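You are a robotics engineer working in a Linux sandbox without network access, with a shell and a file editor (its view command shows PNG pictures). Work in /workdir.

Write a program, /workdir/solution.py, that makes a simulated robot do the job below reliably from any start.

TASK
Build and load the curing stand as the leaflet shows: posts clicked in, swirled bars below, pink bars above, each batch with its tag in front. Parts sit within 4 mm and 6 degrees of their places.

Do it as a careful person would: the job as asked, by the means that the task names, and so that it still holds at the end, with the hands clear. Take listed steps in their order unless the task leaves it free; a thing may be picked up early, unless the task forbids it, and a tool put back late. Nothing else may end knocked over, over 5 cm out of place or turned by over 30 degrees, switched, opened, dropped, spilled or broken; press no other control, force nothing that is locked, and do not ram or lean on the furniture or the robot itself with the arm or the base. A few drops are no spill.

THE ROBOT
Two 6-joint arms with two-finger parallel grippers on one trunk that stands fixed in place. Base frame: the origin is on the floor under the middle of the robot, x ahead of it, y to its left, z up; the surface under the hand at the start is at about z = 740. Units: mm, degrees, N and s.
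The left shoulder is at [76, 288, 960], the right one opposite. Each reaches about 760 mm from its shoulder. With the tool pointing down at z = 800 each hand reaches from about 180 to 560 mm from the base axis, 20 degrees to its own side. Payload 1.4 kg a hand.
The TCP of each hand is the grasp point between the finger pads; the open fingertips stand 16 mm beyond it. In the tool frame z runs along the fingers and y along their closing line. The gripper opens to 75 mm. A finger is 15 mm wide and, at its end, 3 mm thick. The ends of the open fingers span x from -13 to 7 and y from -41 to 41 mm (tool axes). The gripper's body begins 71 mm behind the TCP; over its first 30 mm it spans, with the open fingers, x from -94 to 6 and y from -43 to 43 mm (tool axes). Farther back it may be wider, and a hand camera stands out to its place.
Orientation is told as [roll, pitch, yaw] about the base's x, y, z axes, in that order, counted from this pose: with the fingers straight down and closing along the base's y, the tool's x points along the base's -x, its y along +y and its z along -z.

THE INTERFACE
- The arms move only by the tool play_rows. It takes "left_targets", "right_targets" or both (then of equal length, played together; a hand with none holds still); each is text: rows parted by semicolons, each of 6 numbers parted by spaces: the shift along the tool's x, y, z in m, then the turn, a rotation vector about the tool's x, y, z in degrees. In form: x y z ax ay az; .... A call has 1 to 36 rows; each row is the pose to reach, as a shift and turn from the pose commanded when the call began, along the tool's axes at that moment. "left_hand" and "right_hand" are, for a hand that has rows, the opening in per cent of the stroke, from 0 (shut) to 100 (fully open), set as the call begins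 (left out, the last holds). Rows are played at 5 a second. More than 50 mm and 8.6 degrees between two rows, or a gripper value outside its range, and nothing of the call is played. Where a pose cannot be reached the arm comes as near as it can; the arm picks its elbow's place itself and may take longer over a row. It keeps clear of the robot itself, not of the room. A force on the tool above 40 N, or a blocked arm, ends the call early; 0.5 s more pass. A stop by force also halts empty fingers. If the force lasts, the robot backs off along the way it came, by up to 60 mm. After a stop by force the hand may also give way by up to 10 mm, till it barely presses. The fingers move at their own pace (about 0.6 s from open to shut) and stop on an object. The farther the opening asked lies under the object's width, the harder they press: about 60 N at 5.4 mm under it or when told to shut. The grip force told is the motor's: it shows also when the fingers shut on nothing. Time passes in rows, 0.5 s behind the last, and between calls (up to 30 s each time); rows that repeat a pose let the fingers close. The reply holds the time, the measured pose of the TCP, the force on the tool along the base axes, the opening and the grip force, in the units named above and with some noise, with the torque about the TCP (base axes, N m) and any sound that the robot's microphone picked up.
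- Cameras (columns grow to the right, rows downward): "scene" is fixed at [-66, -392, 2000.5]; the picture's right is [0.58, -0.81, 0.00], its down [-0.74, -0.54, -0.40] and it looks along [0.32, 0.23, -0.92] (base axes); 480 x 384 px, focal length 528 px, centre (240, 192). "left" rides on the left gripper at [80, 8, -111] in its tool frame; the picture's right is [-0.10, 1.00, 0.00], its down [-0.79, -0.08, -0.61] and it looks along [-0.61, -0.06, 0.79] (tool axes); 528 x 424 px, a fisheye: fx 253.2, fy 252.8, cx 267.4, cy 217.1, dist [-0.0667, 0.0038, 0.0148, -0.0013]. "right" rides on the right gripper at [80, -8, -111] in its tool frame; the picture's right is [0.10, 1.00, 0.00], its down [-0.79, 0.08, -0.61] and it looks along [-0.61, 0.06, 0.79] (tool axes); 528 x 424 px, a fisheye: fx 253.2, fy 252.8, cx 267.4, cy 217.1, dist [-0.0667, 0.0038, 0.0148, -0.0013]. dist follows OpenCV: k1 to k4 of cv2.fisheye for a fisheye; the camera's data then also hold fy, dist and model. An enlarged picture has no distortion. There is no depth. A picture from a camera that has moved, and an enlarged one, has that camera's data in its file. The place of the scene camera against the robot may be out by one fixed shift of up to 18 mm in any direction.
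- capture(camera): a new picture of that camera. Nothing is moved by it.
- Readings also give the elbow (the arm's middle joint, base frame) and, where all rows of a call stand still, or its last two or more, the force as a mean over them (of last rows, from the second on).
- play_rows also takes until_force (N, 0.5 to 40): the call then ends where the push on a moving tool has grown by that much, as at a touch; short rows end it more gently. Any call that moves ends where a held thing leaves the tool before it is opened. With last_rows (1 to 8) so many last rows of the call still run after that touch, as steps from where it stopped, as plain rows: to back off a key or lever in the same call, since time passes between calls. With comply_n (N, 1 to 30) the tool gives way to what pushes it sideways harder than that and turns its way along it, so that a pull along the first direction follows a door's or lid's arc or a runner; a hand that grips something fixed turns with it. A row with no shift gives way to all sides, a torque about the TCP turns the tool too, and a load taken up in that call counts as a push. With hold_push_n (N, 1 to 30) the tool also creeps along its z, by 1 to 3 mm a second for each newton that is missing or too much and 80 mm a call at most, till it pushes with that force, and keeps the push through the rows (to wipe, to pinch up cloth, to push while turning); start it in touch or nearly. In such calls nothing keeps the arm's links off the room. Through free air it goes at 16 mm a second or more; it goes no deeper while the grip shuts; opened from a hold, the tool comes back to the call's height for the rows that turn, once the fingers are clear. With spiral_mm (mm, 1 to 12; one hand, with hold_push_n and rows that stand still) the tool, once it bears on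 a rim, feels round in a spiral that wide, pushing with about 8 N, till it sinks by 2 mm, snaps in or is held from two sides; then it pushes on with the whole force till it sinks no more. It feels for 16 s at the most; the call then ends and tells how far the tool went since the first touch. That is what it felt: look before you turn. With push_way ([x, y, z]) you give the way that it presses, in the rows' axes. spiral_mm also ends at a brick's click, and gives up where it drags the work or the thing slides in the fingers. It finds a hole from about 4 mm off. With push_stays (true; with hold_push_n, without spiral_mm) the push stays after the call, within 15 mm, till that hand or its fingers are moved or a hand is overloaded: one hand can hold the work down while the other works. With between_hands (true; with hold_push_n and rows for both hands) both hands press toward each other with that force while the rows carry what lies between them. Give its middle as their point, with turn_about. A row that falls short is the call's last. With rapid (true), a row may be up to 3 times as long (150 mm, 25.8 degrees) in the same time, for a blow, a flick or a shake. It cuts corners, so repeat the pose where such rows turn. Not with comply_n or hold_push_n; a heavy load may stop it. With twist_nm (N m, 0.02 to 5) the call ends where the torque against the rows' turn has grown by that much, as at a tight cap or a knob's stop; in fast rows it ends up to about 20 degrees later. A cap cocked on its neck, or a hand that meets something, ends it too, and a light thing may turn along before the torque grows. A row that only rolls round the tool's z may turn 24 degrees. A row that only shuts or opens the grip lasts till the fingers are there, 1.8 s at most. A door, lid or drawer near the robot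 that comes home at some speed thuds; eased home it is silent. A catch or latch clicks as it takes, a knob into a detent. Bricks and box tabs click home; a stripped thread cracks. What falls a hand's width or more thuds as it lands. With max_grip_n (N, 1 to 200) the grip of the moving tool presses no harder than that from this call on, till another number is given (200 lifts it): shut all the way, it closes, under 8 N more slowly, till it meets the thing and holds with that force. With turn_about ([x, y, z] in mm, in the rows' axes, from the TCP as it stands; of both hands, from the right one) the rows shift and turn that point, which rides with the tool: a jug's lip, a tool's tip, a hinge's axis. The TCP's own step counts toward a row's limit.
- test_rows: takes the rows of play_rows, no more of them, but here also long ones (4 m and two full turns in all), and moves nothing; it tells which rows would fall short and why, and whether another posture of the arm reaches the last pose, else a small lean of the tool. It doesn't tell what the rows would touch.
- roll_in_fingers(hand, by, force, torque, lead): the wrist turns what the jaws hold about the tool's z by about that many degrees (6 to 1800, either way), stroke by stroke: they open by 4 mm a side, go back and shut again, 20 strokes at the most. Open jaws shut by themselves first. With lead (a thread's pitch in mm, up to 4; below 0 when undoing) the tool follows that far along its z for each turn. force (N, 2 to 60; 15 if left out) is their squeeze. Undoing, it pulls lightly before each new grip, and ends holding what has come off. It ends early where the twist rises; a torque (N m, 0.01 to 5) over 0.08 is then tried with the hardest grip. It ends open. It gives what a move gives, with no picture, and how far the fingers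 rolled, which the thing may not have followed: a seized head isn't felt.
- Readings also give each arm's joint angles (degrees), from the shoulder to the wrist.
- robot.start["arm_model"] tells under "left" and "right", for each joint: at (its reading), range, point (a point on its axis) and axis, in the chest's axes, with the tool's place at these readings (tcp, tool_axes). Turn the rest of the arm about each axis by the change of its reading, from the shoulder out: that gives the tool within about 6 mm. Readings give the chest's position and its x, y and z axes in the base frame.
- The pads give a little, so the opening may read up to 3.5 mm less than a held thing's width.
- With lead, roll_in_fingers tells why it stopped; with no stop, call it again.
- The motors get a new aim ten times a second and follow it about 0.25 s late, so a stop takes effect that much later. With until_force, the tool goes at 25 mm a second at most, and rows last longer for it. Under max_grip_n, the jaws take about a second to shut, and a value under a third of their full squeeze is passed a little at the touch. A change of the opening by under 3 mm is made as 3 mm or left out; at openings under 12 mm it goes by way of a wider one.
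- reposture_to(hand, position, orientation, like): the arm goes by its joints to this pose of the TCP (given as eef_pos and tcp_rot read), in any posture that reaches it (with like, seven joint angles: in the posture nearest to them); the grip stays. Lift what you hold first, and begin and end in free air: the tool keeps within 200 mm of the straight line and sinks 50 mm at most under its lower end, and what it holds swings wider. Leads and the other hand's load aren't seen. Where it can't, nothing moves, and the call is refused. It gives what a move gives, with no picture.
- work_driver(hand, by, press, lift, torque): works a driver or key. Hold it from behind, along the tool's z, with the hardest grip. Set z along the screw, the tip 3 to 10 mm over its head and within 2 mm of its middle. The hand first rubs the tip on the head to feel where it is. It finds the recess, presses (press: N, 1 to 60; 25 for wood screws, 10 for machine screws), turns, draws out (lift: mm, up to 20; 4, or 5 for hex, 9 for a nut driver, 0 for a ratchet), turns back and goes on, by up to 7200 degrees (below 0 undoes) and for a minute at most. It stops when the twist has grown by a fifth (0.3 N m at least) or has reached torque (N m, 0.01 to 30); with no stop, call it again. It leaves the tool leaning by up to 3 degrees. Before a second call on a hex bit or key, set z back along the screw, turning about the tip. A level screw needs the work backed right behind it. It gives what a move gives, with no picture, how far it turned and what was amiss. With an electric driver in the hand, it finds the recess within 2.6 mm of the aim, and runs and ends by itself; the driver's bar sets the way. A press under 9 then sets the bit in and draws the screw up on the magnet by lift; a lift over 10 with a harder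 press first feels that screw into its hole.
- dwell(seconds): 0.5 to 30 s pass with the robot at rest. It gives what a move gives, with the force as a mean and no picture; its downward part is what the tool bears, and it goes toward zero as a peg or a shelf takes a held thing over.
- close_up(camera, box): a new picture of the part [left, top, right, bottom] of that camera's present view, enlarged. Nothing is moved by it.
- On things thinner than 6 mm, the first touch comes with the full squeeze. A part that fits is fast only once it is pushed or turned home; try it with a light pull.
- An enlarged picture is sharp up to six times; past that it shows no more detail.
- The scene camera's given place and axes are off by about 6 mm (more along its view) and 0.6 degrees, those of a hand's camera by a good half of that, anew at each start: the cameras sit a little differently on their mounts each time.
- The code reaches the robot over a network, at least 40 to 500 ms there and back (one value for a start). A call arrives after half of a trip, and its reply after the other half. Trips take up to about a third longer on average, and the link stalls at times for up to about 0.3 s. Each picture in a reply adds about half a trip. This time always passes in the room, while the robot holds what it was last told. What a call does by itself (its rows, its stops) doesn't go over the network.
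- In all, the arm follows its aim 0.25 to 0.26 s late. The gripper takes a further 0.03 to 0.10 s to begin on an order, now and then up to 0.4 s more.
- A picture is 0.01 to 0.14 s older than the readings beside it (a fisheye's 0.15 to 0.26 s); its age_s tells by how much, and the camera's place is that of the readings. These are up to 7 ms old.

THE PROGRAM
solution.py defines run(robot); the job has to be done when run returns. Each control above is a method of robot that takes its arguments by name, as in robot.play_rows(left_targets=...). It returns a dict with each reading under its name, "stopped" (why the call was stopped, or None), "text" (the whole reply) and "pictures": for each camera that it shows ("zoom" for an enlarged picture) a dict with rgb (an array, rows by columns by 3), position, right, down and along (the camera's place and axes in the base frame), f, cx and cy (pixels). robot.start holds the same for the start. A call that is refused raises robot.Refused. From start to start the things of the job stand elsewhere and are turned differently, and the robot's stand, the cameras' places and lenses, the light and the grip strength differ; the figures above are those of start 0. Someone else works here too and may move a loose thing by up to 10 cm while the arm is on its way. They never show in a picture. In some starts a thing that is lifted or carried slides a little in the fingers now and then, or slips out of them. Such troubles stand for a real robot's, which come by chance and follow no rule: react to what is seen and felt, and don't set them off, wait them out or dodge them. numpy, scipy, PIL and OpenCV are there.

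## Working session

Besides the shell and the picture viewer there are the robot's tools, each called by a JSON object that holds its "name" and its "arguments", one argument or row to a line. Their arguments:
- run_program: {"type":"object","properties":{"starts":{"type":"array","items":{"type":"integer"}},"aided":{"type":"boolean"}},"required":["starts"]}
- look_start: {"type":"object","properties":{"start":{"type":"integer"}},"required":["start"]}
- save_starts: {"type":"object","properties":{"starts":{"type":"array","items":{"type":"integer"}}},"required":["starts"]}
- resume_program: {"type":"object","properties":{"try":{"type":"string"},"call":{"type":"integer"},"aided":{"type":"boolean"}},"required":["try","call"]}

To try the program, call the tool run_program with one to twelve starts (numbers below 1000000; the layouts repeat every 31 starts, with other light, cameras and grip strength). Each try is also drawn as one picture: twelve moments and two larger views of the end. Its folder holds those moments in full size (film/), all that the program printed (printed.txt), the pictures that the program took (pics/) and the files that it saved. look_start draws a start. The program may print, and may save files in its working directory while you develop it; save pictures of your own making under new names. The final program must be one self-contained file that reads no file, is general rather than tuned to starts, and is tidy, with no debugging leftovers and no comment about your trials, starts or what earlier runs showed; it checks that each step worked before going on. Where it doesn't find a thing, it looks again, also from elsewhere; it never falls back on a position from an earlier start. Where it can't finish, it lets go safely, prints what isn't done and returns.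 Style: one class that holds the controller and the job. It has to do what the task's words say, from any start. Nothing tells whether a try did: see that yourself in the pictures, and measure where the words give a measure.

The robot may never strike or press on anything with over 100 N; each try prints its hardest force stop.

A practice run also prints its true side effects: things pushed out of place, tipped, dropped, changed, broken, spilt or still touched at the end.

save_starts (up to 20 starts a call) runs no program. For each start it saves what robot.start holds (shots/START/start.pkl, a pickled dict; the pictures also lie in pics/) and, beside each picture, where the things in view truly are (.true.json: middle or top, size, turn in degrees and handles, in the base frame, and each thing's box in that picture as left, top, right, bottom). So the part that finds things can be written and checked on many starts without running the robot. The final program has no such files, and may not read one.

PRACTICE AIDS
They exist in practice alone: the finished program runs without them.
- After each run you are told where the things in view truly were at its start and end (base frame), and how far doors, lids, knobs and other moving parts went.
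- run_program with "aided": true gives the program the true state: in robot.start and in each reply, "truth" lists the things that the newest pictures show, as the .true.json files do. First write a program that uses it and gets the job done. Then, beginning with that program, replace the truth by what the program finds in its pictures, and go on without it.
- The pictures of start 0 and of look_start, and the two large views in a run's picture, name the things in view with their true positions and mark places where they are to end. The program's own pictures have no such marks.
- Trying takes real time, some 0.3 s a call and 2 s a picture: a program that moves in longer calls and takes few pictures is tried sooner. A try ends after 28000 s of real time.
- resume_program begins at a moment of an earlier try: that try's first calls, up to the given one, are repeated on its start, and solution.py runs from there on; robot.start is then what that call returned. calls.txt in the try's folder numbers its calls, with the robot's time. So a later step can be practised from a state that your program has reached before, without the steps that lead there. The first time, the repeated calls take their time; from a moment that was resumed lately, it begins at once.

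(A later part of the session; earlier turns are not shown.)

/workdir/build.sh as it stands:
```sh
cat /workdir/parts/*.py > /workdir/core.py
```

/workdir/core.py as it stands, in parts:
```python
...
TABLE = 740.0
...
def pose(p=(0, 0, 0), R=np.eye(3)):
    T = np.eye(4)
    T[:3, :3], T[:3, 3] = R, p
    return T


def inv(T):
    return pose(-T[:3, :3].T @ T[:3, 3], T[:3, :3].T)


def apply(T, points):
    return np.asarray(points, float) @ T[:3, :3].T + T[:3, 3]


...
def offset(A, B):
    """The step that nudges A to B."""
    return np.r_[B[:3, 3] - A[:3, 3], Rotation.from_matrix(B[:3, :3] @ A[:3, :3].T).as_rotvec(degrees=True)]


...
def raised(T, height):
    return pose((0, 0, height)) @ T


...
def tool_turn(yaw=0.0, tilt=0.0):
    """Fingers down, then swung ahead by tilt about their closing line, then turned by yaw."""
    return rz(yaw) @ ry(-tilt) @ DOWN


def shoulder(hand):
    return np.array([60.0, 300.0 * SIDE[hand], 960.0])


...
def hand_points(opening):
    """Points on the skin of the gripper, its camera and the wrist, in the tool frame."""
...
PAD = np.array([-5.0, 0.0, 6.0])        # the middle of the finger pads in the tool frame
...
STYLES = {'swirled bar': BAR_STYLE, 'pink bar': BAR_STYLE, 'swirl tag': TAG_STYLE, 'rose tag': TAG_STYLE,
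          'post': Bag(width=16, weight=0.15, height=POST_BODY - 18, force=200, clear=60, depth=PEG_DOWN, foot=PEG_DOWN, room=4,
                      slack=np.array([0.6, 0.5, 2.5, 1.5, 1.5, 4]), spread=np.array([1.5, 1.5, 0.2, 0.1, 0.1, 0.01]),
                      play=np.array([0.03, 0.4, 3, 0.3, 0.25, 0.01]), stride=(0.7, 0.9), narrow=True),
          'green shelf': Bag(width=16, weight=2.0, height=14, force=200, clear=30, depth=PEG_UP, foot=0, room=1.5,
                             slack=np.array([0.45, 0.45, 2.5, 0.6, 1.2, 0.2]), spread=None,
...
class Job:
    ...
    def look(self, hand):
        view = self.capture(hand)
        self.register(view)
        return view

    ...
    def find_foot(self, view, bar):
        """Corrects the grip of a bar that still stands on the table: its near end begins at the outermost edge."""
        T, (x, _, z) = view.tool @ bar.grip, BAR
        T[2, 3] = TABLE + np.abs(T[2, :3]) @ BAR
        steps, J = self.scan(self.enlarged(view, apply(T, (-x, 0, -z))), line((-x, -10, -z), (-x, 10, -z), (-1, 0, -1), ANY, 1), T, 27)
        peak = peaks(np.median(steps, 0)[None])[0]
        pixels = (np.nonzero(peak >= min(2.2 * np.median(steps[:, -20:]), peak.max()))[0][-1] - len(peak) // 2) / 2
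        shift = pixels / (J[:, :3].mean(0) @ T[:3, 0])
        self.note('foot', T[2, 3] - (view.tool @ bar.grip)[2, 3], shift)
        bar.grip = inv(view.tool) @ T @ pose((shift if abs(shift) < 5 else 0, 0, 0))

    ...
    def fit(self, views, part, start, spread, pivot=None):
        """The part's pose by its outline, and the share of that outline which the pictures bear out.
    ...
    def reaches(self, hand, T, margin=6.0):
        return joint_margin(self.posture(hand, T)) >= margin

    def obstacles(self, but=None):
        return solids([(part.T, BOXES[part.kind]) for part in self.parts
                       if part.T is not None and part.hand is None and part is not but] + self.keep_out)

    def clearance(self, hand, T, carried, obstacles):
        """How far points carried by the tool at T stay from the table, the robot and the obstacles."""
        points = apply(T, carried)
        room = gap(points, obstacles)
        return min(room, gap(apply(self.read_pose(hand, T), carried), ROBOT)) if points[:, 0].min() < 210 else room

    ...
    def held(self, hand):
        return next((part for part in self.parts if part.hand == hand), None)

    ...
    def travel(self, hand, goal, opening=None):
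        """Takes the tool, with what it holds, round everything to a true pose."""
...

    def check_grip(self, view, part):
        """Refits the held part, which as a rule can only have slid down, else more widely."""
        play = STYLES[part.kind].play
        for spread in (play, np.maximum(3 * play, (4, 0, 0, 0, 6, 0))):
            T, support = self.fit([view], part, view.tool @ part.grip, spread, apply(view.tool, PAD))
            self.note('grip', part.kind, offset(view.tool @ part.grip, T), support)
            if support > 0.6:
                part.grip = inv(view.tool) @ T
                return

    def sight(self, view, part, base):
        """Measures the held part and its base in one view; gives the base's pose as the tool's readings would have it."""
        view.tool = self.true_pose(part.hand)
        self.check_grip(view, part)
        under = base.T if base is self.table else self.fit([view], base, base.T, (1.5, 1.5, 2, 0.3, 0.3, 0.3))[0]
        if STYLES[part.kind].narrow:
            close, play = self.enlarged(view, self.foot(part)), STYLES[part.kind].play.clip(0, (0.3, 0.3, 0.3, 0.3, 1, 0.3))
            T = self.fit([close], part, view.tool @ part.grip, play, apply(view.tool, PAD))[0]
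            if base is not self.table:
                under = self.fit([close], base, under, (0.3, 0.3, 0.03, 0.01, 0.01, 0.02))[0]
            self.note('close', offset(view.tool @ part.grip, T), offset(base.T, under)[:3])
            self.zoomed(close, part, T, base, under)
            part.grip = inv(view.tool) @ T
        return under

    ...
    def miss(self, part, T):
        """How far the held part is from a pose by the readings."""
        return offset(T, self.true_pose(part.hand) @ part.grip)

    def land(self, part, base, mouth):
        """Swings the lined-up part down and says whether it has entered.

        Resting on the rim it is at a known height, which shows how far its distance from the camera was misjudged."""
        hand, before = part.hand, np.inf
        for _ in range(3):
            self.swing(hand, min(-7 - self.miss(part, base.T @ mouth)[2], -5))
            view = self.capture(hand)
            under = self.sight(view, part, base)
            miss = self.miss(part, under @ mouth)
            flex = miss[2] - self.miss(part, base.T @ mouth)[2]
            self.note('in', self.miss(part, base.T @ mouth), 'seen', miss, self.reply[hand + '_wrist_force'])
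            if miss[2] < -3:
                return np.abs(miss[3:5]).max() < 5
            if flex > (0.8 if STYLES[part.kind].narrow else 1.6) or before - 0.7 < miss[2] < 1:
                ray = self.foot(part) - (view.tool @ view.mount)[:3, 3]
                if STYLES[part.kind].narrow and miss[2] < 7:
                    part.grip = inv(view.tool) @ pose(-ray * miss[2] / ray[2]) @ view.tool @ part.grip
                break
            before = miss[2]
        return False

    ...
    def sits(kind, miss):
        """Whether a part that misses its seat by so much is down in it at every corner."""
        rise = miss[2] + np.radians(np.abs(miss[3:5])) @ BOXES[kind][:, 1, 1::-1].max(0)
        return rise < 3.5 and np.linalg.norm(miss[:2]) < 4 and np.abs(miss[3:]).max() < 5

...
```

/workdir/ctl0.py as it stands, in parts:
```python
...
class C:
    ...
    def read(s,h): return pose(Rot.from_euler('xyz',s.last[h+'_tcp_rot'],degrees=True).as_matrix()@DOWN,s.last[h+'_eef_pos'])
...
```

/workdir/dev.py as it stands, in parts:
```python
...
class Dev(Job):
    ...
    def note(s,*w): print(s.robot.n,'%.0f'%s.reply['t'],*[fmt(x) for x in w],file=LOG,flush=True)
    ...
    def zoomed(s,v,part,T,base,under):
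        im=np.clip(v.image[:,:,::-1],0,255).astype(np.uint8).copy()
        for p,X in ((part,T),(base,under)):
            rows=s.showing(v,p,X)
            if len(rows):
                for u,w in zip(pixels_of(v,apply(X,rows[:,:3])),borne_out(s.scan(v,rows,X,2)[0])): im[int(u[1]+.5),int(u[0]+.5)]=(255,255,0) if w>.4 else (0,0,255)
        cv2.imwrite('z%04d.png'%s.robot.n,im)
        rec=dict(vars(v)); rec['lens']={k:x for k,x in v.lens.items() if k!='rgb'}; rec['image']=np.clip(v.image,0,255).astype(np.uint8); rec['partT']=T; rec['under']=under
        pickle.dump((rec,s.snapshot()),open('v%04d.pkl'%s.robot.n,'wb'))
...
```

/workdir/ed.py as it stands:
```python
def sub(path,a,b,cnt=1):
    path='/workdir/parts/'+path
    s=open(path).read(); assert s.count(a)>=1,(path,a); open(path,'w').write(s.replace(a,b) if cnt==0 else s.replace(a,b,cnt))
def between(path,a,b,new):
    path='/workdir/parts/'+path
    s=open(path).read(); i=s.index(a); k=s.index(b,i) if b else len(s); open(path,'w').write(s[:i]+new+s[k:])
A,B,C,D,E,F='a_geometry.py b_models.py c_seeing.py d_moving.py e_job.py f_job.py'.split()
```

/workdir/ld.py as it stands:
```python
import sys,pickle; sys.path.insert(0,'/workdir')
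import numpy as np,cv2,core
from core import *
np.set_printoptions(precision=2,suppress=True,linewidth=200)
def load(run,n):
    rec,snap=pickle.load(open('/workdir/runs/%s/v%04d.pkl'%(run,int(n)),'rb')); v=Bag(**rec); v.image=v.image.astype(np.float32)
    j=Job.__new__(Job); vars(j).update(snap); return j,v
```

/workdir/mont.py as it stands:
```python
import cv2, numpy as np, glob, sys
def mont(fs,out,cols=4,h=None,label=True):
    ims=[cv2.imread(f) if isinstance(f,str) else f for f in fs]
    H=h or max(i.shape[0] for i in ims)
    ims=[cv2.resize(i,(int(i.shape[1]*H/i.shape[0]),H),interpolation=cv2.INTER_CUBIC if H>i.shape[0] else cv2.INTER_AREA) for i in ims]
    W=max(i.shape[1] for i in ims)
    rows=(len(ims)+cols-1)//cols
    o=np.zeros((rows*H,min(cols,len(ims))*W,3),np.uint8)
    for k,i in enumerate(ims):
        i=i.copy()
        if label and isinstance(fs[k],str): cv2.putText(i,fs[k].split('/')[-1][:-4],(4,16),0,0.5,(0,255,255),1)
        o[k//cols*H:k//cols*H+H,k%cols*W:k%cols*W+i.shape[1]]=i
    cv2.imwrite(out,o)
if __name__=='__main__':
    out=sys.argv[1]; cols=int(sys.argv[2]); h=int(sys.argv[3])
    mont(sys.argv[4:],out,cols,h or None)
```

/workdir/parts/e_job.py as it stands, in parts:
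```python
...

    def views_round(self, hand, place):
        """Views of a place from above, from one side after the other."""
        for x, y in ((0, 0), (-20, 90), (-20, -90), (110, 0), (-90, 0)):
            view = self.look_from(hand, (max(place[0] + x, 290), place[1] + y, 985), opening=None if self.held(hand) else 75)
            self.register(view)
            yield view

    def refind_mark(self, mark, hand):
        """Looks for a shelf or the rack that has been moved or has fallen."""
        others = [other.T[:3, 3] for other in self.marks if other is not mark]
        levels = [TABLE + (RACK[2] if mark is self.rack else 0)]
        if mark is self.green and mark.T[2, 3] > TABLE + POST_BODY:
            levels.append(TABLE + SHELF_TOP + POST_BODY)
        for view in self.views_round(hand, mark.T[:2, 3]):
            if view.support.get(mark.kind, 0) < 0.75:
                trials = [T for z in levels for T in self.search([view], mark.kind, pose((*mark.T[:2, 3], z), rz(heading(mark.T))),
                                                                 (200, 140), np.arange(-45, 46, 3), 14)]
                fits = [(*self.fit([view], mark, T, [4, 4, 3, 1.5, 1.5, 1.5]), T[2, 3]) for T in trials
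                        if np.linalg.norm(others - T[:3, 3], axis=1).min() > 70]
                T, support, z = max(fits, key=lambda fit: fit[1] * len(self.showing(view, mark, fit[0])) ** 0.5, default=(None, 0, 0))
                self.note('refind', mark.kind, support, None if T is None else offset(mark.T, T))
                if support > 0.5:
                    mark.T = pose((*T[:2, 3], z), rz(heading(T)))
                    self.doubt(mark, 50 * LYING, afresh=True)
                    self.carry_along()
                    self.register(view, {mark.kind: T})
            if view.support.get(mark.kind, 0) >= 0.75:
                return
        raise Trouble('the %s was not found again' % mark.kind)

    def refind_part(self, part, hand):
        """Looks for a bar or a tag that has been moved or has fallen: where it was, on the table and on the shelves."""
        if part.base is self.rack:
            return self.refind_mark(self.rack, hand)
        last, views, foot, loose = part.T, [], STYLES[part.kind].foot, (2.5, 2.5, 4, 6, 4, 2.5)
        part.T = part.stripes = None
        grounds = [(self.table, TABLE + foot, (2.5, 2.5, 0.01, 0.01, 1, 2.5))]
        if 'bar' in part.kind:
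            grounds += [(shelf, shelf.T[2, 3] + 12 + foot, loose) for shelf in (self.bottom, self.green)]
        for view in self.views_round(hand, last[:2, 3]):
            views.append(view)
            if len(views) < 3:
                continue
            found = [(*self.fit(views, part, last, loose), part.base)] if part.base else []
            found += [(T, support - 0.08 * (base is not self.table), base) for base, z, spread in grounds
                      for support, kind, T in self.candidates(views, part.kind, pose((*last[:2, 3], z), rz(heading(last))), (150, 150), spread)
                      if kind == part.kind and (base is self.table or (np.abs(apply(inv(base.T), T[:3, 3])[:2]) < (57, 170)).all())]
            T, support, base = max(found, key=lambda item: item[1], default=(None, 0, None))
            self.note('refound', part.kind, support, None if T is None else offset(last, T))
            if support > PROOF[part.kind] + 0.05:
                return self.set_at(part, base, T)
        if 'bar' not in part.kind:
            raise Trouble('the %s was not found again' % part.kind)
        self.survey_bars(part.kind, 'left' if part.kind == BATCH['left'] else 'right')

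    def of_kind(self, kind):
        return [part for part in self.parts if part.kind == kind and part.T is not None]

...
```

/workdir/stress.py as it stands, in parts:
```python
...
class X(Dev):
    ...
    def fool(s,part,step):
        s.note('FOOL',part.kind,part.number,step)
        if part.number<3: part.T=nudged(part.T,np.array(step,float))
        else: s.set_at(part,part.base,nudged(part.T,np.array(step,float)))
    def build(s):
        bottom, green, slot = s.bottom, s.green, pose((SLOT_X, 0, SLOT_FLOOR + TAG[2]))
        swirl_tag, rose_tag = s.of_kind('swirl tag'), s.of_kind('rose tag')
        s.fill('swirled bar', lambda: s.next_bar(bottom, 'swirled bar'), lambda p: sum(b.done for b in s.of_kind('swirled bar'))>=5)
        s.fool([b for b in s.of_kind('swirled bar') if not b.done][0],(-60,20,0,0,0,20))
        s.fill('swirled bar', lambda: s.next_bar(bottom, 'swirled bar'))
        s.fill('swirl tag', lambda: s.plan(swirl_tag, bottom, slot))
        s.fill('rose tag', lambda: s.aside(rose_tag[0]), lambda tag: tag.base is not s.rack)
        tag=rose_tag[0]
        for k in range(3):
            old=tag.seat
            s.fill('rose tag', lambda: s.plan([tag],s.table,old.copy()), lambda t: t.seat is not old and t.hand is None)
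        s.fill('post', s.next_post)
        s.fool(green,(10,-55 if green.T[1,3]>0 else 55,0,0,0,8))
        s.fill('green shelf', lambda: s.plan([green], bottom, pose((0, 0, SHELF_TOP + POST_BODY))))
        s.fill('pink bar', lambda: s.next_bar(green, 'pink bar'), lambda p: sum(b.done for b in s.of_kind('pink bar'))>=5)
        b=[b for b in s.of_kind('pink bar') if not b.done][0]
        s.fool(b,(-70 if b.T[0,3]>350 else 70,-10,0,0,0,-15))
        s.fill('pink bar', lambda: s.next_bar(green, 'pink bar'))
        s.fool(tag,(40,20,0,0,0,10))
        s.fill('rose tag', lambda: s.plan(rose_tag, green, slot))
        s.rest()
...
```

```bash
cd /workdir && awk '$1>=280 && $1<=380' runs/034_start40/log.txt | grep -vE 'pulse|look' | cut -c1-200 | head -48
```

```text
280 483 result swirled bar [0.16 -0.61 0.15 0.26 -0.59 -0.64] 0.97
280 483 plan swirl tag 19 left turn 0 0 tilt 40.00 lean 0 at [0.00 0.00 13.0] open 58 spare 8
280 483 CHECKPOINT swirl_tag
281 488 glide left [0.41 3.3 -1.21 0.30 0.06 0.21] q [-28.9 57.6 62.3 20.5 13.0 16.2] [-0.24 0.06 -0.38 0.17 -0.16 0.23] [1.00 1.00 1.00 -1.00 1.00 -1.00]
282 488 follow swirl tag 19 [0.72 -0.37 0.35 0.00 1.31 1.00] 0.95
282 488 plan swirl tag 19 left turn 0 0 tilt 30.00 lean -6 at [0.00 0.00 13.0] open 60 spare 2.50
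283 492 glide left [2.78 -0.86 2.08 -0.34 -0.34 0.01] q [-25.9 68.7 37.1 43.3 3.6 19.8] [-0.06 -0.55 1.31 -0.32 0.17 -0.05] [1.00 1.00 -1.00 1.00 -1.00 1.00]
284 492 follow swirl tag 19 [-1.17 0.01 0.11 0.04 0.26 -1.14] 0.96
286 494 trim left 3.5x* 4.1x* 0.7x [-1.10 -0.99 -2.13 0.09 0.12 -0.05] st [-0.07 0.22 -0.25 -0.23 -0.11 0.09]
287 496 glide left [-4.2 2.27 -1.92 0.19 0.57 -0.00] q [-25.8 70.1 42.2 37.2 2.83 18.9] [-0.02 1.05 -2.33 0.68 0.13 0.04] [1.00 1.00 1.00 -1.00 -1.00 -1.00]
289 498 trim left 4.3x* 1.1x 0.9z [0.36 0.07 1.78 -0.23 -0.60 0.10] st [-0.07 0.32 -0.15 -0.26 -0.09 0.12]
289 498 at grasp [0.30 0.10 1.71 -0.24 -0.60 0.09]
290 501 closed 49.90 13.90
291 502 glide left [5.6 -3.7 16.0 -0.72 -1.55 -0.06] q [-25.8 68.8 39.7 40.9 2.83 18.9] [0.08 0.37 2.22 -0.92 -0.07 0.04] [0.00 -1.00 -1.00 1.00 -1.00 0.00]
292 509 glide left [-1.61 -0.12 -0.28 0.46 0.11 -0.12] q [-55.0 59.1 57.8 43.0 23.7 51.3] [0.16 -0.24 0.57 -0.73 -0.17 0.03] [-1.00 1.00 1.00 -1.00 1.00 1.00]
293 509 grip swirl tag [-1.85 0.41 0.82 1.70 7.2 -0.07] 0.71
294 509 close [0.03 0.10 0.12 0.15 -0.08 -0.08] [0.16 0.20 0.09]
294 509 miss [5.4 -4.5 -4.0 -2.23 -7.4 0.25]
295 512 glide left [-3.5 2.06 -4.6 1.06 0.90 -0.39] q [-56.9 54.0 69.6 30.6 29.2 51.2] [0.07 -0.61 0.42 -1.02 0.30 0.22] [-1.00 -1.00 1.00 -1.00 1.00 -1.00]
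296 512 grip swirl tag [0.46 0.10 -1.30 -0.00 -1.98 -0.02] 0.76
297 512 close [0.54 0.14 0.09 0.30 -2.02 -0.13] [-0.17 0.07 0.29]
297 512 miss [1.47 -1.90 2.26 -1.43 2.86 0.40]
310 527 trim left 5.4y* 8.3x* 3.7x* 2.5x 4.0x 4.0x 1.2y 3.9y 3.5y 3.5y 2.9y 1.4y 3.6y 0.8y [-0.26 0.79 -1.62 -0.05 -0.22 -0.09] st [-0.17 0.36 -0.12 0.38 0.00 0.22]
311 527 grip swirl tag [-2.30 -0.33 1.91 -0.71 8.6 -0.10] 0.77
312 527 close [-0.03 0.04 0.17 0.08 0.21 -0.03] [0.30 0.23 -0.12]
312 527 miss [6.7 0.22 -2.28 0.73 -8.3 0.63]
313 530 glide left [-2.64 0.74 -3.2 0.36 0.77 -0.44] q [-58.1 52.5 74.4 24.7 33.7 50.7] [0.05 -0.11 -0.11 -0.41 0.67 0.17] [-1.00 -1.00 1.00 -1.00 1.00 -1.00]
314 530 grip swirl tag [1.01 0.13 -1.54 1.13 -4.4 -0.03] 0.65
315 530 close [0.55 0.18 -0.35 0.04 -2.04 0.02] [-1.19 0.11 0.21]
315 530 miss [-2.27 -2.73 0.53 -1.65 5.3 0.08]
322 539 trim left 7.8y* 6.8x* 8.3y* 2.8y 1.5x 3.3x 1.2x 0.7p [-0.89 0.12 -0.39 -0.42 -1.09 0.02] st [-0.24 0.32 -0.21 0.36 0.28 -0.03]
323 539 grip swirl tag [2.19 0.20 -2.93 0.46 -7.9 0.18] 0.65
324 539 close [0.23 0.13 0.28 0.01 -0.86 0.07] [0.16 0.14 -0.07]
324 539 miss [-3.1 1.49 0.65 0.08 10.1 -0.33]
325 542 glide left [3.1 -0.12 1.29 -0.10 -0.47 0.62] q [-53.7 57.8 58.0 43.4 19.4 51.9] [-0.15 -0.22 0.54 -0.12 -0.46 -0.33] [1.00 1.00 -1.00 1.00 -1.00 1.00]
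326 542 grip swirl tag [0.31 0.03 4.9 0.37 -1.27 0.00] 0.62
327 542 close [-0.10 -0.20 0.45 0.10 0.39 -0.13] [0.71 -0.01 -0.23]
327 542 miss [-0.08 -3.2 -13.8 -0.30 1.80 -0.44]
333 549 trim left 9.2y* 11.3y* 1.2z* 6.6y* 3.5y 3.5y 0.5y [0.08 -0.16 1.08 0.02 -0.22 -0.05] st [-0.12 0.17 -0.14 0.20 0.08 -0.03]
335 551 grip swirl tag [0.15 0.27 -0.98 1.43 -0.70 -0.07] 0.53
335 551 grip swirl tag [-4.7 -1.10 13.2 1.21 13.7 -0.11] 0.70
336 551 close [0.00 0.28 0.07 -0.05 0.41 0.01] [0.67 0.04 -0.13]
336 551 in [-4.8 0.21 8.7 1.65 14.4 -0.14] seen [-5.5 0.13 8.9 1.60 14.4 -0.07] [-2.70 3.4 1.90]
338 553 grip swirl tag [0.59 -0.20 2.28 1.85 -0.65 -0.53] 0.56
338 553 grip swirl tag [3.2 -0.38 11.4 -3.2 -4.1 0.15] 0.65
339 553 close [-0.15 0.34 -0.42 0.15 -0.32 -0.16] [-0.46 0.46 -0.75]
339 553 in [-1.38 1.70 12.7 -0.90 9.8 -0.24] seen [-0.89 1.22 13.5 -0.99 9.9 -0.16] [-6.2 8.4 3.4]
341 555 grip swirl tag [-0.40 -0.10 0.60 0.65 -2.59 -0.04] 0.70
```

```bash
cd /workdir && cat gc.py | head -20; python3 mont.py v/m.jpg 3 400 runs/034_start40/o0284.jpg runs/034_start40/o0293.jpg runs/034_start40/o0311.jpg runs/034_start40/z0294.png runs/034_start40/z0312.png runs/034_start40/z0324.png
```

```text
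"""gc.py HALF SCALE run:n,n -> v/m.jpg crops round the held part with its outline"""
from ld import *
half,sc=int(sys.argv[1]),float(sys.argv[2]); tiles=[]
for a in sys.argv[3:]:
    run,ns=a.split(':')
    for n in ns.split(','):
        j,v=load(run,n); part=j.held(v.hand); T=v.tool@part.grip
        u=pixels_of(v,apply(T,(-10,0,0))); x0,y0=(u-half).astype(int)
        g=np.clip(255*(v.image/255)**.8,0,255).astype(np.uint8)
        im=cv2.warpAffine(g[:,:,::-1].copy(),np.float32([[sc,0,-x0*sc+(sc-1)/2],[0,sc,-y0*sc+(sc-1)/2]]),(int(1.4*half*sc)+int(.3*half*sc),int(2*half*sc)),flags=cv2.INTER_CUBIC)
        rows=j.showing(v,part,T); w=borne_out(j.scan(v,rows,T,2)[0])
        for q,ww in zip(pixels_of(v,apply(T,rows[:,:3])),w):
            x,y=((q-(x0,y0)+.5)*sc).astype(int); im[y-1:y+1,x-1:x+1]=(255,255,0) if ww>.4 else (0,0,255)
        im=im[:,int(.3*half*sc):].copy(); cv2.putText(im,n,(4,16),0,.5,(0,255,255),1); tiles.append(im)
c=min(max(1,1600//tiles[0].shape[1]),len(tiles))
while len(tiles)%c: tiles.append(0*tiles[0])
cv2.imwrite('v/m.jpg',np.vstack([np.hstack(tiles[i:i+c]) for i in range(0,len(tiles),c)]),[1,92])
```

View /workdir/v/m.jpg

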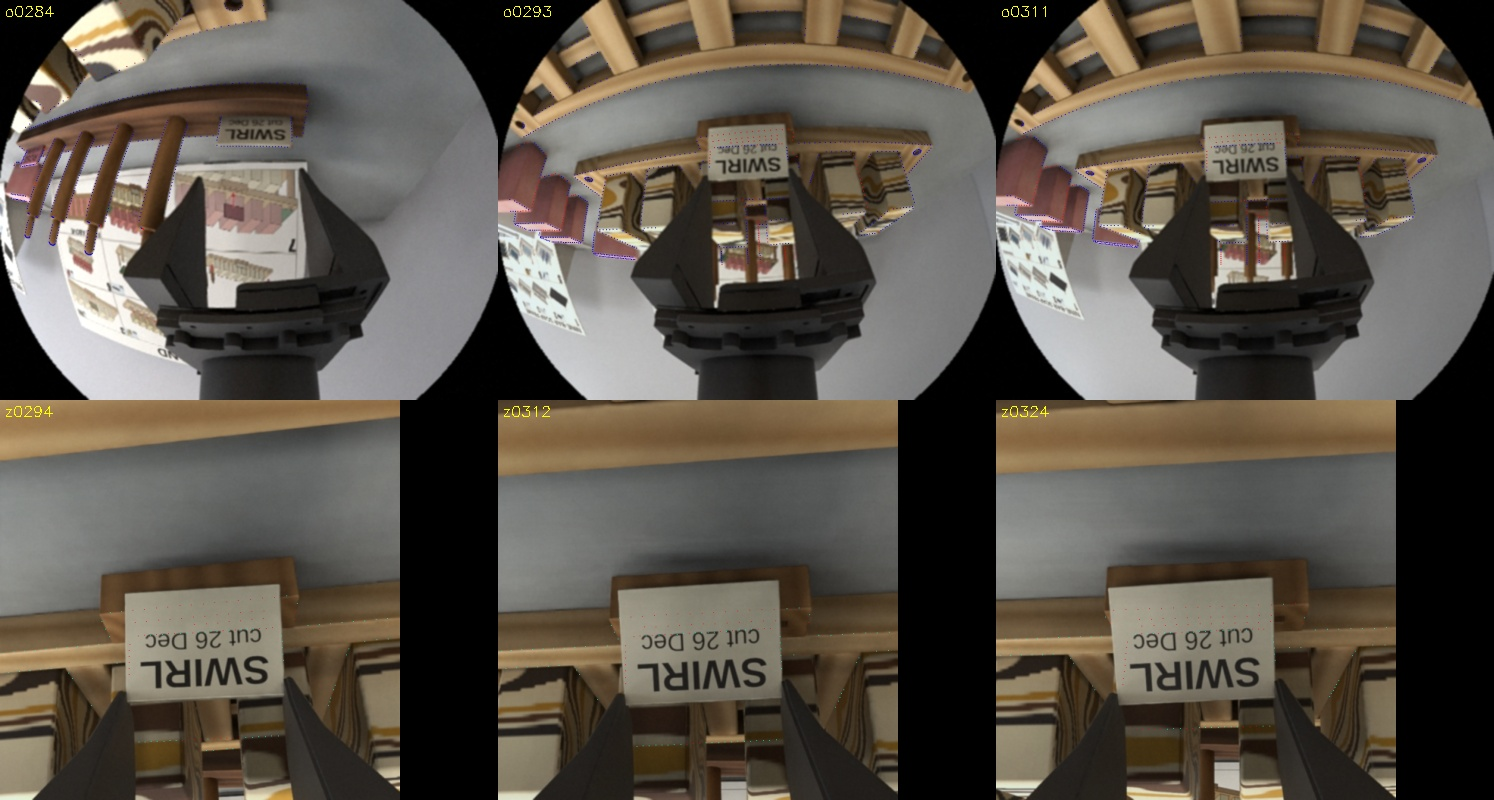

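```bash
cd /workdir && cat > gs.py <<'EOF'
from ld import *
import glob,collections
stat=collections.defaultdict(list)
for run in sys.argv[1:]:
    ns=sorted({int(l.split()[0]) for l in open('runs/'+run+'/log.txt') if l.split()[2:3]==['grip']})
    for n in ns[::3] if 'start40' not in run else [n for n in ns if n<400][::2]:
        try: j,v=load(run,n)
        except Exception: continue
        p=j.held(v.hand)
        if not p: continue
        if not hasattr(p,'stripes'): p.stripes=None
        T0=v.tool@p.grip; pad=apply(v.tool,PAD); play=STYLES[p.kind].play
        fs=[j.fit([v],p,raised(T0,-s),play,pad) for s in (0,6,12)]
        far=[f[1] for f in fs if abs(offset(T0,f[0])[2])>3]
        stat[p.kind].append((fs[0][1],max(far,default=0)))
        if max(far,default=0)>fs[0][1]+0.03: print(run,n,p.kind,[('%.1f'%offset(T0,T)[2],'%.2f'%s) for T,s in fs])
for k,a in stat.items():
    a=np.array(a); print(k,len(a),'own pct',np.percentile(a[:,0],[2,10,50]),'far-own pct',np.percentile(a[:,1]-a[:,0],[50,90,98]))
EOF
time python3 gs.py 034_start40 034_start39 034_start37 033_start63 033_start65 033_start36
```

```text
034_start40 296 swirl tag [('-0.2', '0.79'), ('-11.5', '1.00'), ('-11.0', '1.00')]
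034_start40 314 swirl tag [('0.1', '0.66'), ('-11.5', '0.76'), ('-11.2', '0.86')]
034_start40 344 swirl tag [('-0.4', '0.64'), ('-11.4', '0.71'), ('-11.4', '0.72')]
swirled bar 107 own pct [0.85 0.89 0.95] far-own pct [-0.95 -0.89 -0.36]
swirl tag 16 own pct [0.65 0.67 0.94] far-own pct [-0.16  0.14  0.21]
rose tag 7 own pct [0.73 0.73 0.76] far-own pct [-0.31 -0.12 -0.11]
post 17 own pct [0.53 0.7  0.87] far-own pct [-0.8  -0.31 -0.15]
green shelf 7 own pct [0.94 0.95 0.95] far-own pct [-0.95 -0.95 -0.94]
pink bar 44 own pct [0.7  0.73 0.8 ] far-own pct [-0.8  -0.73 -0.7 ]
real	0m12.158s
user	0m21.966s
sys	0m0.346s
```

```bash
cd /workdir && cat > /tmp/e10.py <<'EOF'
import sys; sys.path.insert(0,'/workdir')
from ed import *
sub(C,"peak >= min(2.2 * np.median(steps[:, -20:]), peak.max())","peak >= min(8, peak.max())")
between(F,"    def check_grip(self, view, part):","    def sight(",'''    def check_grip(self, view, part):
        """Refits the held part: as a rule it has hardly moved; else it has slid down, or else it has turned."""
        play, start, best = STYLES[part.kind].play, view.tool @ part.grip, 0.5
        wide = np.maximum(3 * play, (4, 0, 0, 0, 6, 0))
        for slide, spread, enough in ((0, play, 1), (6, play, 0.88), (12, play, 0.88), (0, wide, 0.6), (10, wide, 0.6)):
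            if best < enough:
                T, support = self.fit([view], part, raised(start, -slide), spread, apply(view.tool, PAD))
                if support > best + 0.07:
                    self.note('grip', part.kind, offset(start, T), support)
                    part.grip, best = inv(view.tool) @ T, support

''')
sub(F,"                return np.abs(miss[3:5]).max() < 5\n","                return np.abs(miss[3:5]).max() < 5 and np.abs(miss[:2]).max() < (3 if STYLES[part.kind].narrow else 6)\n")
sub(F,"return rise < 3.5 and np.linalg.norm","return -3.5 < miss[2] and rise < 3.5 and np.linalg.norm")
between(E,"    def views_round(self, hand, place):","    def refind_mark(",'''    def views_round(self, hand, place, distance):
        """Views toward a place and round it, from farther off or leaning where there is no room or reach above it."""
        bearing = np.degrees(np.arctan2(*(place - shoulder(hand))[1::-1]))
        for x, y, turn in ((0, 0, 0), (0, 70, -45), (0, -70, 45), (70, 0, 0), (-70, 0, 0)):
            tools = (pose(place + (x, y, 0), tool_turn(bearing + turn, tilt)) @ pose((0, 0, -distance - more))
                     for more, tilt in product((0, 40, 80), (0, -10, 10, -20, 20, 30, 40, 50)))
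            tool = next((T for T in tools if self.reaches(hand, T) and self.clearance(hand, T, hand_points(75), self.obstacles()) > 18), None)
            if tool is not None:
                self.travel(hand, tool, None if self.held(hand) else 75)
                yield self.look(hand)

''')
sub(E,"self.views_round(hand, mark.T[:2, 3])","self.views_round(hand, mark.T[:3, 3], 235)")
sub(E,"self.views_round(hand, last[:2, 3])","self.views_round(hand, np.r_[last[:2, 3], TABLE + foot], 160)")
EOF
python3 /tmp/e10.py && sh build.sh && sed -i 's/for p,X in ((part,T),(base,under)):/for p,X in ((part,T),(base,under))[:2-(base is s.table)]:/' dev.py && python3 - <<'EOF'
s=open('/workdir/stress.py').read()
s=s.replace("s.fool([b for b in s.of_kind('swirled bar') if not b.done][0],(-60,20,0,0,0,20))","b=[b for b in s.of_kind('swirled bar') if not b.done][0]; s.fool(b,(-60 if b.T[0,3]>350 else 60,20,0,0,0,20))")
open('/workdir/stress.py','w').write(s)
EOF
cp stress.py solution.py
awk '$1>=80 && $1<=112' runs/034_start40/log.txt | grep -E ' (in|miss|down) ' | cut -c1-200; awk '$1>=170 && $1<=222' runs/034_start40/log.txt | grep -E ' (in|miss|down) ' | cut -c1-200
```

```text
81 149 in [-2.10 -0.76 -5.0 -0.17 0.78 -0.19] seen [-1.92 -0.56 -4.6 -0.15 0.73 -0.18] [-3.3 -1.60 0.90]
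82 151 down [-1.20 -0.02 -0.19 -0.13 0.27 0.21] [0.60 -0.30 3.3]
96 176 miss [5.0 -1.80 -5.5 -0.23 -0.53 0.01]
100 180 miss [-2.10 1.24 2.44 -0.01 0.03 0.18]
106 186 miss [0.68 -1.00 1.75 -0.04 -0.22 0.03]
108 188 miss [0.29 0.51 1.72 0.34 -0.10 -0.10]
110 190 in [-1.74 -0.12 -3.0 -0.44 0.30 0.16] seen [-1.34 -0.71 -2.42 -0.36 0.24 0.16] [-0.30 -0.80 1.40]
112 192 in [-1.65 -0.88 -3.5 -0.29 0.37 0.11] seen [-1.55 -0.75 -2.68 -0.31 0.24 0.17] [-0.10 0.30 1.40]
184 298 miss [2.55 -2.89 -13.6 -0.23 0.51 0.35]
190 305 miss [0.80 1.35 -1.12 0.08 0.20 0.01]
192 306 miss [0.07 -0.13 -1.25 -0.41 0.41 0.25]
194 308 in [-1.20 0.07 -2.46 0.63 -0.14 -0.28] seen [-0.59 0.28 -1.67 0.62 -0.20 -0.20] [-1.60 1.40 0.40]
196 310 in [0.47 -0.63 -2.74 0.42 -0.41 -0.19] seen [0.59 -0.76 -1.53 0.42 -0.45 -0.18] [-2.10 1.50 0.30]
198 312 miss [0.93 1.13 2.53 -0.54 0.39 0.08]
202 316 miss [0.10 0.38 -2.55 0.76 -0.12 -0.29]
204 318 in [2.28 -0.17 -0.70 -0.55 0.35 0.33] seen [2.54 -0.31 0.85 -0.62 0.23 0.35] [-4.7 3.5 2.30]
206 320 in [2.11 -0.45 -0.68 -0.55 0.24 0.33] seen [2.63 -0.33 0.83 -0.62 0.21 0.34] [-2.00 1.10 1.60]
208 322 miss [-4.7 0.27 -2.64 0.78 0.02 -0.33]
212 326 miss [-1.39 -0.54 0.22 -0.20 -0.02 -0.28]
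215 329 miss [0.22 -0.75 0.56 -0.27 -0.41 0.02]
217 331 in [-2.50 1.28 -4.7 0.47 0.64 0.07] seen [-2.51 1.05 -3.7 0.35 0.59 0.05] [-2.90 2.80 0.60]
218 332 down [1.21 -0.51 0.08 -0.23 -0.24 -0.02] [-1.30 1.40 1.20]
```

{"name": "run_program", "arguments": {
  "starts": [35,36,39,40,33,37],
  "aided": true
}}

```text
start 35: the program ran to its end; ended at 595 s after 333 calls; force stops 0; side effects: none; picture: runs/035_start35/film.png
truly, at the start (base frame, mm): bottom slatted shelf middle [417.0, 76.0, 748.0], turned -94.0 degrees; green-ended shelf middle [245.0, 84.0, 748.0], turned -89.0 degrees; swirled soap bar middle [201.0, 346.0, 770.0], turned -86.0 degrees; swirled soap bar middle [253.0, 367.0, 770.0], turned -88.0 degrees; swirled soap bar middle [340.0, 316.0, 770.0], turned -94.0 degrees; swirled soap bar middle [392.0, 358.0, 770.0], turned -83.0 degrees; swirled soap bar middle [459.0, 361.0, 770.0], turned -98.0 degrees; swirled soap bar middle [519.0, 352.0, 770.0], turned -85.0 degrees; batch tag middle [544.0, 212.0, 764.0], turned -93.0 degrees; rose clay soap bar middle [213.0, -150.0, 770.0], turned -86.0 degrees; rose clay soap bar middle [273.0, -226.0, 770.0], turned -84.0 degrees; rose clay soap bar middle [325.0, -175.0, 770.0], turned -90.0 degrees; rose clay soap bar middle [389.0, -185.0, 770.0], turned -70.0 degrees; rose clay soap bar middle [455.0, -212.0, 770.0], turned -101.0 degrees; rose clay soap bar middle [545.0, -199.0, 770.0], turned -103.0 degrees; batch tag middle [532.0, -57.0, 764.0], turned -93.0 degrees
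truly, at the end (base frame, mm): bottom slatted shelf middle [417.0, 76.0, 748.0], turned -94.0 degrees; green-ended shelf middle [245.0, 84.0, 748.0], turned -89.0 degrees; swirled soap bar middle [434.0, 194.0, 778.0], turned 175.0 degrees; swirled soap bar middle [419.0, -44.0, 778.0], turned -4.0 degrees; swirled soap bar middle [420.0, 5.0, 778.0], turned -4.0 degrees; swirled soap bar middle [424.0, 51.0, 778.0], turned -4.0 degrees; swirled soap bar middle [426.0, 100.0, 778.0], turned 176.0 degrees; swirled soap bar middle [430.0, 147.0, 778.0], turned -4.0 degrees; batch tag middle [360.0, 81.0, 763.0], turned -93.0 degrees; rose clay soap bar middle [213.0, -150.0, 770.0], turned -86.0 degrees; rose clay soap bar middle [273.0, -226.0, 770.0], turned -84.0 degrees; rose clay soap bar middle [325.0, -175.0, 770.0], turned -90.0 degrees; rose clay soap bar middle [389.0, -185.0, 770.0], turned -70.0 degrees; rose clay soap bar middle [455.0, -212.0, 770.0], turned -101.0 degrees; rose clay soap bar middle [545.0, -199.0, 770.0], turned -103.0 degrees; batch tag middle [365.0, -281.0, 741.0], turned -91.0 degrees
Stopped because the rose tag was not found again. Not in place: post (4), green shelf (1), pink bar (6), rose tag (1).

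start 36: the program ran to its end; ended at 545 s after 328 calls; force stops 0; side effects: none; picture: runs/035_start36/film.png
truly, at the start (base frame, mm): bottom slatted shelf middle [415.0, -75.0, 748.0], turned -88.0 degrees; green-ended shelf middle [241.0, -55.0, 748.0], turned -90.0 degrees; swirled soap bar middle [206.0, 214.0, 770.0], turned -107.0 degrees; swirled soap bar middle [270.0, 175.0, 770.0], turned -88.0 degrees; swirled soap bar middle [327.0, 211.0, 770.0], turned -77.0 degrees; swirled soap bar middle [390.0, 211.0, 770.0], turned -93.0 degrees; swirled soap bar middle [458.0, 203.0, 770.0], turned -84.0 degrees; swirled soap bar middle [540.0, 148.0, 770.0], turned -85.0 degrees; batch tag middle [531.0, 52.0, 764.0], turned -89.0 degrees; rose clay soap bar middle [206.0, -312.0, 770.0], turned -98.0 degrees; rose clay soap bar middle [257.0, -355.0, 770.0], turned -91.0 degrees; rose clay soap bar middle [323.0, -336.0, 770.0], turned -80.0 degrees; rose clay soap bar middle [404.0, -325.0, 770.0], turned -94.0 degrees; rose clay soap bar middle [461.0, -348.0, 770.0], turned -85.0 degrees; rose clay soap bar middle [594.0, -321.0, 770.0], turned -102.0 degrees; batch tag middle [534.0, -218.0, 764.0], turned -89.0 degrees
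truly, at the end (base frame, mm): bottom slatted shelf middle [415.0, -75.0, 748.0], turned -88.0 degrees; green-ended shelf middle [241.0, -55.0, 748.0], turned -90.0 degrees; swirled soap bar middle [423.0, -98.0, 778.0], turned 3.0 degrees; swirled soap bar middle [427.0, -193.0, 778.0], turned -178.0 degrees; swirled soap bar middle [425.0, -145.0, 778.0], turned -177.0 degrees; swirled soap bar middle [422.0, -50.0, 778.0], turned 2.0 degrees; swirled soap bar middle [420.0, -1.0, 778.0], turned 2.0 degrees; swirled soap bar middle [417.0, 47.0, 778.0], turned 2.0 degrees; batch tag middle [359.0, -76.0, 763.0], turned -87.0 degrees; rose clay soap bar middle [206.0, -312.0, 770.0], turned -98.0 degrees; rose clay soap bar middle [257.0, -355.0, 770.0], turned -91.0 degrees; rose clay soap bar middle [323.0, -336.0, 770.0], turned -80.0 degrees; rose clay soap bar middle [404.0, -325.0, 770.0], turned -94.0 degrees; rose clay soap bar middle [461.0, -348.0, 770.0], turned -85.0 degrees; rose clay soap bar middle [594.0, -321.0, 770.0], turned -102.0 degrees; batch tag middle [265.0, 144.0, 741.0], turned -16.0 degrees
Stopped because the rose tag was not found again. Not in place: post (4), green shelf (1), pink bar (6), rose tag (1).

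start 39: the program ran to its end; ended at 1055 s after 768 calls; force stops 0; side effects: none; picture: runs/035_start39/film.png
truly, at the start (base frame, mm): bottom slatted shelf middle [422.0, 80.0, 748.0], turned -91.0 degrees; green-ended shelf middle [240.0, 82.0, 748.0], turned -91.0 degrees; swirled soap bar middle [209.0, 319.0, 770.0], turned -78.0 degrees; swirled soap bar middle [266.0, 348.0, 770.0], turned -87.0 degrees; swirled soap bar middle [322.0, 323.0, 770.0], turned -83.0 degrees; swirled soap bar middle [401.0, 369.0, 770.0], turned -88.0 degrees; swirled soap bar middle [450.0, 326.0, 770.0], turned -86.0 degrees; swirled soap bar middle [525.0, 344.0, 770.0], turned -100.0 degrees; batch tag middle [558.0, 204.0, 764.0], turned -96.0 degrees; rose clay soap bar middle [207.0, -153.0, 770.0], turned -101.0 degrees; rose clay soap bar middle [263.0, -180.0, 770.0], turned -90.0 degrees; rose clay soap bar middle [327.0, -212.0, 770.0], turned -100.0 degrees; rose clay soap bar middle [397.0, -187.0, 770.0], turned -91.0 degrees; rose clay soap bar middle [457.0, -193.0, 770.0], turned -86.0 degrees; rose clay soap bar middle [529.0, -164.0, 770.0], turned -56.0 degrees; batch tag middle [530.0, -65.0, 764.0], turned -96.0 degrees
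truly, at the end (base frame, mm): bottom slatted shelf middle [422.0, 80.0, 748.0], turned -91.0 degrees; green-ended shelf middle [240.0, 82.0, 748.0], turned -91.0 degrees; swirled soap bar middle [428.0, 8.0, 778.0], turned 179.0 degrees; swirled soap bar middle [428.0, -40.0, 778.0], turned -1.0 degrees; swirled soap bar middle [429.0, 57.0, 778.0], turned -2.0 degrees; swirled soap bar middle [430.0, 105.0, 778.0], turned -1.0 degrees; swirled soap bar middle [432.0, 153.0, 778.0], turned -1.0 degrees; swirled soap bar middle [431.0, 201.0, 778.0], turned 179.0 degrees; batch tag middle [364.0, 82.0, 763.0], turned -91.0 degrees; rose clay soap bar middle [207.0, -153.0, 770.0], turned -101.0 degrees; rose clay soap bar middle [263.0, -180.0, 770.0], turned -90.0 degrees; rose clay soap bar middle [327.0, -212.0, 770.0], turned -100.0 degrees; rose clay soap bar middle [397.0, -187.0, 770.0], turned -91.0 degrees; rose clay soap bar middle [457.0, -193.0, 770.0], turned -86.0 degrees; rose clay soap bar middle [529.0, -164.0, 770.0], turned -56.0 degrees; batch tag middle [534.0, -64.0, 759.0], turned -92.0 degrees
Stopped because the rose tag does not come to rest over the table. Not in place: post (4), green shelf (1), pink bar (6), rose tag (1).

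start 40: the program ran to its end; ended at 587 s after 367 calls; force stops 0; side effects: none; picture: runs/035_start40/film.png
truly, at the start (base frame, mm): bottom slatted shelf middle [470.0, -122.0, 748.0], turned -89.0 degrees; green-ended shelf middle [285.0, -132.0, 748.0], turned -89.0 degrees; swirled soap bar middle [267.0, 124.0, 770.0], turned -101.0 degrees; swirled soap bar middle [330.0, 137.0, 770.0], turned -82.0 degrees; swirled soap bar middle [380.0, 111.0, 770.0], turned -92.0 degrees; swirled soap bar middle [434.0, 165.0, 770.0], turned -90.0 degrees; swirled soap bar middle [492.0, 130.0, 770.0], turned -103.0 degrees; swirled soap bar middle [590.0, 153.0, 770.0], turned -91.0 degrees; batch tag middle [607.0, 32.0, 764.0], turned -96.0 degrees; rose clay soap bar middle [246.0, -363.0, 770.0], turned -98.0 degrees; rose clay soap bar middle [323.0, -402.0, 770.0], turned -77.0 degrees; rose clay soap bar middle [386.0, -363.0, 770.0], turned -96.0 degrees; rose clay soap bar middle [451.0, -382.0, 770.0], turned -92.0 degrees; rose clay soap bar middle [511.0, -398.0, 770.0], turned -89.0 degrees; rose clay soap bar middle [626.0, -367.0, 770.0], turned -107.0 degrees; batch tag middle [578.0, -237.0, 764.0], turned -96.0 degrees
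truly, at the end (base frame, mm): bottom slatted shelf middle [470.0, -122.0, 748.0], turned -89.0 degrees; green-ended shelf middle [285.0, -132.0, 748.0], turned -89.0 degrees; swirled soap bar middle [480.0, -242.0, 778.0], turned -179.0 degrees; swirled soap bar middle [478.0, -192.0, 778.0], turned -179.0 degrees; swirled soap bar middle [476.0, -145.0, 778.0], turned -179.0 degrees; swirled soap bar middle [476.0, -97.0, 778.0], turned -179.0 degrees; swirled soap bar middle [474.0, -48.0, 778.0], turned -178.0 degrees; swirled soap bar middle [475.0, -2.0, 778.0], turned 1.0 degrees; batch tag middle [412.0, -124.0, 763.0], turned -89.0 degrees; rose clay soap bar middle [246.0, -363.0, 770.0], turned -98.0 degrees; rose clay soap bar middle [323.0, -402.0, 770.0], turned -77.0 degrees; rose clay soap bar middle [386.0, -363.0, 770.0], turned -96.0 degrees; rose clay soap bar middle [451.0, -382.0, 770.0], turned -92.0 degrees; rose clay soap bar middle [511.0, -398.0, 770.0], turned -89.0 degrees; rose clay soap bar middle [626.0, -367.0, 770.0], turned -107.0 degrees; batch tag middle [275.0, 134.0, 741.0], turned -21.0 degrees
Stopped because the rose tag was not found again. Not in place: post (4), green shelf (1), pink bar (6), rose tag (1).

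start 33: the program ran to its end; ended at 583 s after 350 calls; force stops 0; side effects: none; picture: runs/035_start33/film.png
truly, at the start (base frame, mm): bottom slatted shelf middle [415.0, -20.0, 748.0], turned -90.0 degrees; green-ended shelf middle [267.0, -7.0, 748.0], turned -90.0 degrees; swirled soap bar middle [199.0, 224.0, 770.0], turned -78.0 degrees; swirled soap bar middle [279.0, 245.0, 770.0], turned -85.0 degrees; swirled soap bar middle [339.0, 235.0, 770.0], turned -92.0 degrees; swirled soap bar middle [395.0, 262.0, 770.0], turned -81.0 degrees; swirled soap bar middle [450.0, 240.0, 770.0], turned -95.0 degrees; swirled soap bar middle [562.0, 241.0, 770.0], turned -77.0 degrees; batch tag middle [525.0, 100.0, 764.0], turned -87.0 degrees; rose clay soap bar middle [200.0, -275.0, 770.0], turned -95.0 degrees; rose clay soap bar middle [278.0, -255.0, 770.0], turned -85.0 degrees; rose clay soap bar middle [338.0, -300.0, 770.0], turned -92.0 degrees; rose clay soap bar middle [397.0, -304.0, 770.0], turned -86.0 degrees; rose clay soap bar middle [450.0, -297.0, 770.0], turned -87.0 degrees; rose clay soap bar middle [519.0, -273.0, 770.0], turned -93.0 degrees; batch tag middle [537.0, -170.0, 764.0], turned -87.0 degrees
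truly, at the end (base frame, mm): bottom slatted shelf middle [414.0, -19.0, 748.0], turned -90.0 degrees; green-ended shelf middle [267.0, -7.0, 748.0], turned -90.0 degrees; swirled soap bar middle [421.0, 101.0, 778.0], turned 1.0 degrees; swirled soap bar middle [423.0, -140.0, 778.0], turned 180.0 degrees; swirled soap bar middle [425.0, -92.0, 778.0], turned 0.0 degrees; swirled soap bar middle [421.0, -42.0, 778.0], turned 0.0 degrees; swirled soap bar middle [424.0, 4.0, 778.0], turned -180.0 degrees; swirled soap bar middle [423.0, 53.0, 778.0], turned 0.0 degrees; batch tag middle [356.0, -19.0, 763.0], turned -90.0 degrees; rose clay soap bar middle [200.0, -275.0, 770.0], turned -95.0 degrees; rose clay soap bar middle [278.0, -255.0, 770.0], turned -85.0 degrees; rose clay soap bar middle [338.0, -300.0, 770.0], turned -92.0 degrees; rose clay soap bar middle [397.0, -304.0, 770.0], turned -86.0 degrees; rose clay soap bar middle [450.0, -297.0, 770.0], turned -87.0 degrees; rose clay soap bar middle [519.0, -273.0, 770.0], turned -93.0 degrees; batch tag middle [266.0, 201.0, 741.0], turned -20.0 degrees
Stopped because the rose tag was not found again. Not in place: post (4), green shelf (1), pink bar (6), rose tag (1).

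start 37: the program ran to its end; ended at 953 s after 705 calls; force stops 0; side effects: none; picture: runs/035_start37/film.png
truly, at the start (base frame, mm): bottom slatted shelf middle [444.0, 89.0, 748.0], turned -86.0 degrees; green-ended shelf middle [252.0, 69.0, 748.0], turned -95.0 degrees; swirled soap bar middle [214.0, 338.0, 770.0], turned -87.0 degrees; swirled soap bar middle [275.0, 323.0, 770.0], turned -74.0 degrees; swirled soap bar middle [334.0, 329.0, 770.0], turned -85.0 degrees; swirled soap bar middle [392.0, 320.0, 770.0], turned -89.0 degrees; swirled soap bar middle [456.0, 353.0, 770.0], turned -102.0 degrees; swirled soap bar middle [566.0, 311.0, 770.0], turned -98.0 degrees; batch tag middle [562.0, 180.0, 764.0], turned -89.0 degrees; rose clay soap bar middle [193.0, -220.0, 770.0], turned -76.0 degrees; rose clay soap bar middle [258.0, -175.0, 770.0], turned -93.0 degrees; rose clay soap bar middle [336.0, -174.0, 770.0], turned -85.0 degrees; rose clay soap bar middle [393.0, -205.0, 770.0], turned -91.0 degrees; rose clay soap bar middle [453.0, -186.0, 770.0], turned -107.0 degrees; rose clay soap bar middle [526.0, -187.0, 770.0], turned -87.0 degrees; batch tag middle [568.0, -90.0, 764.0], turned -89.0 degrees
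truly, at the end (base frame, mm): bottom slatted shelf middle [444.0, 89.0, 748.0], turned -86.0 degrees; green-ended shelf middle [252.0, 69.0, 748.0], turned -95.0 degrees; swirled soap bar middle [458.0, -29.0, 778.0], turned -176.0 degrees; swirled soap bar middle [455.0, 19.0, 778.0], turned 4.0 degrees; swirled soap bar middle [454.0, 66.0, 778.0], turned 3.0 degrees; swirled soap bar middle [451.0, 114.0, 778.0], turned 4.0 degrees; swirled soap bar middle [447.0, 161.0, 778.0], turned -177.0 degrees; swirled soap bar middle [444.0, 210.0, 778.0], turned -177.0 degrees; batch tag middle [387.0, 86.0, 763.0], turned -86.0 degrees; rose clay soap bar middle [195.0, -220.0, 770.0], turned -75.0 degrees; rose clay soap bar middle [258.0, -175.0, 770.0], turned -93.0 degrees; rose clay soap bar middle [336.0, -174.0, 770.0], turned -85.0 degrees; rose clay soap bar middle [393.0, -205.0, 770.0], turned -91.0 degrees; rose clay soap bar middle [453.0, -186.0, 770.0], turned -107.0 degrees; rose clay soap bar middle [526.0, -187.0, 770.0], turned -87.0 degrees; batch tag middle [321.0, -267.0, 741.0], turned -92.0 degrees
Stopped because no arm reaches. Not in place: post (4), green shelf (1), pink bar (6), rose tag (1).
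```

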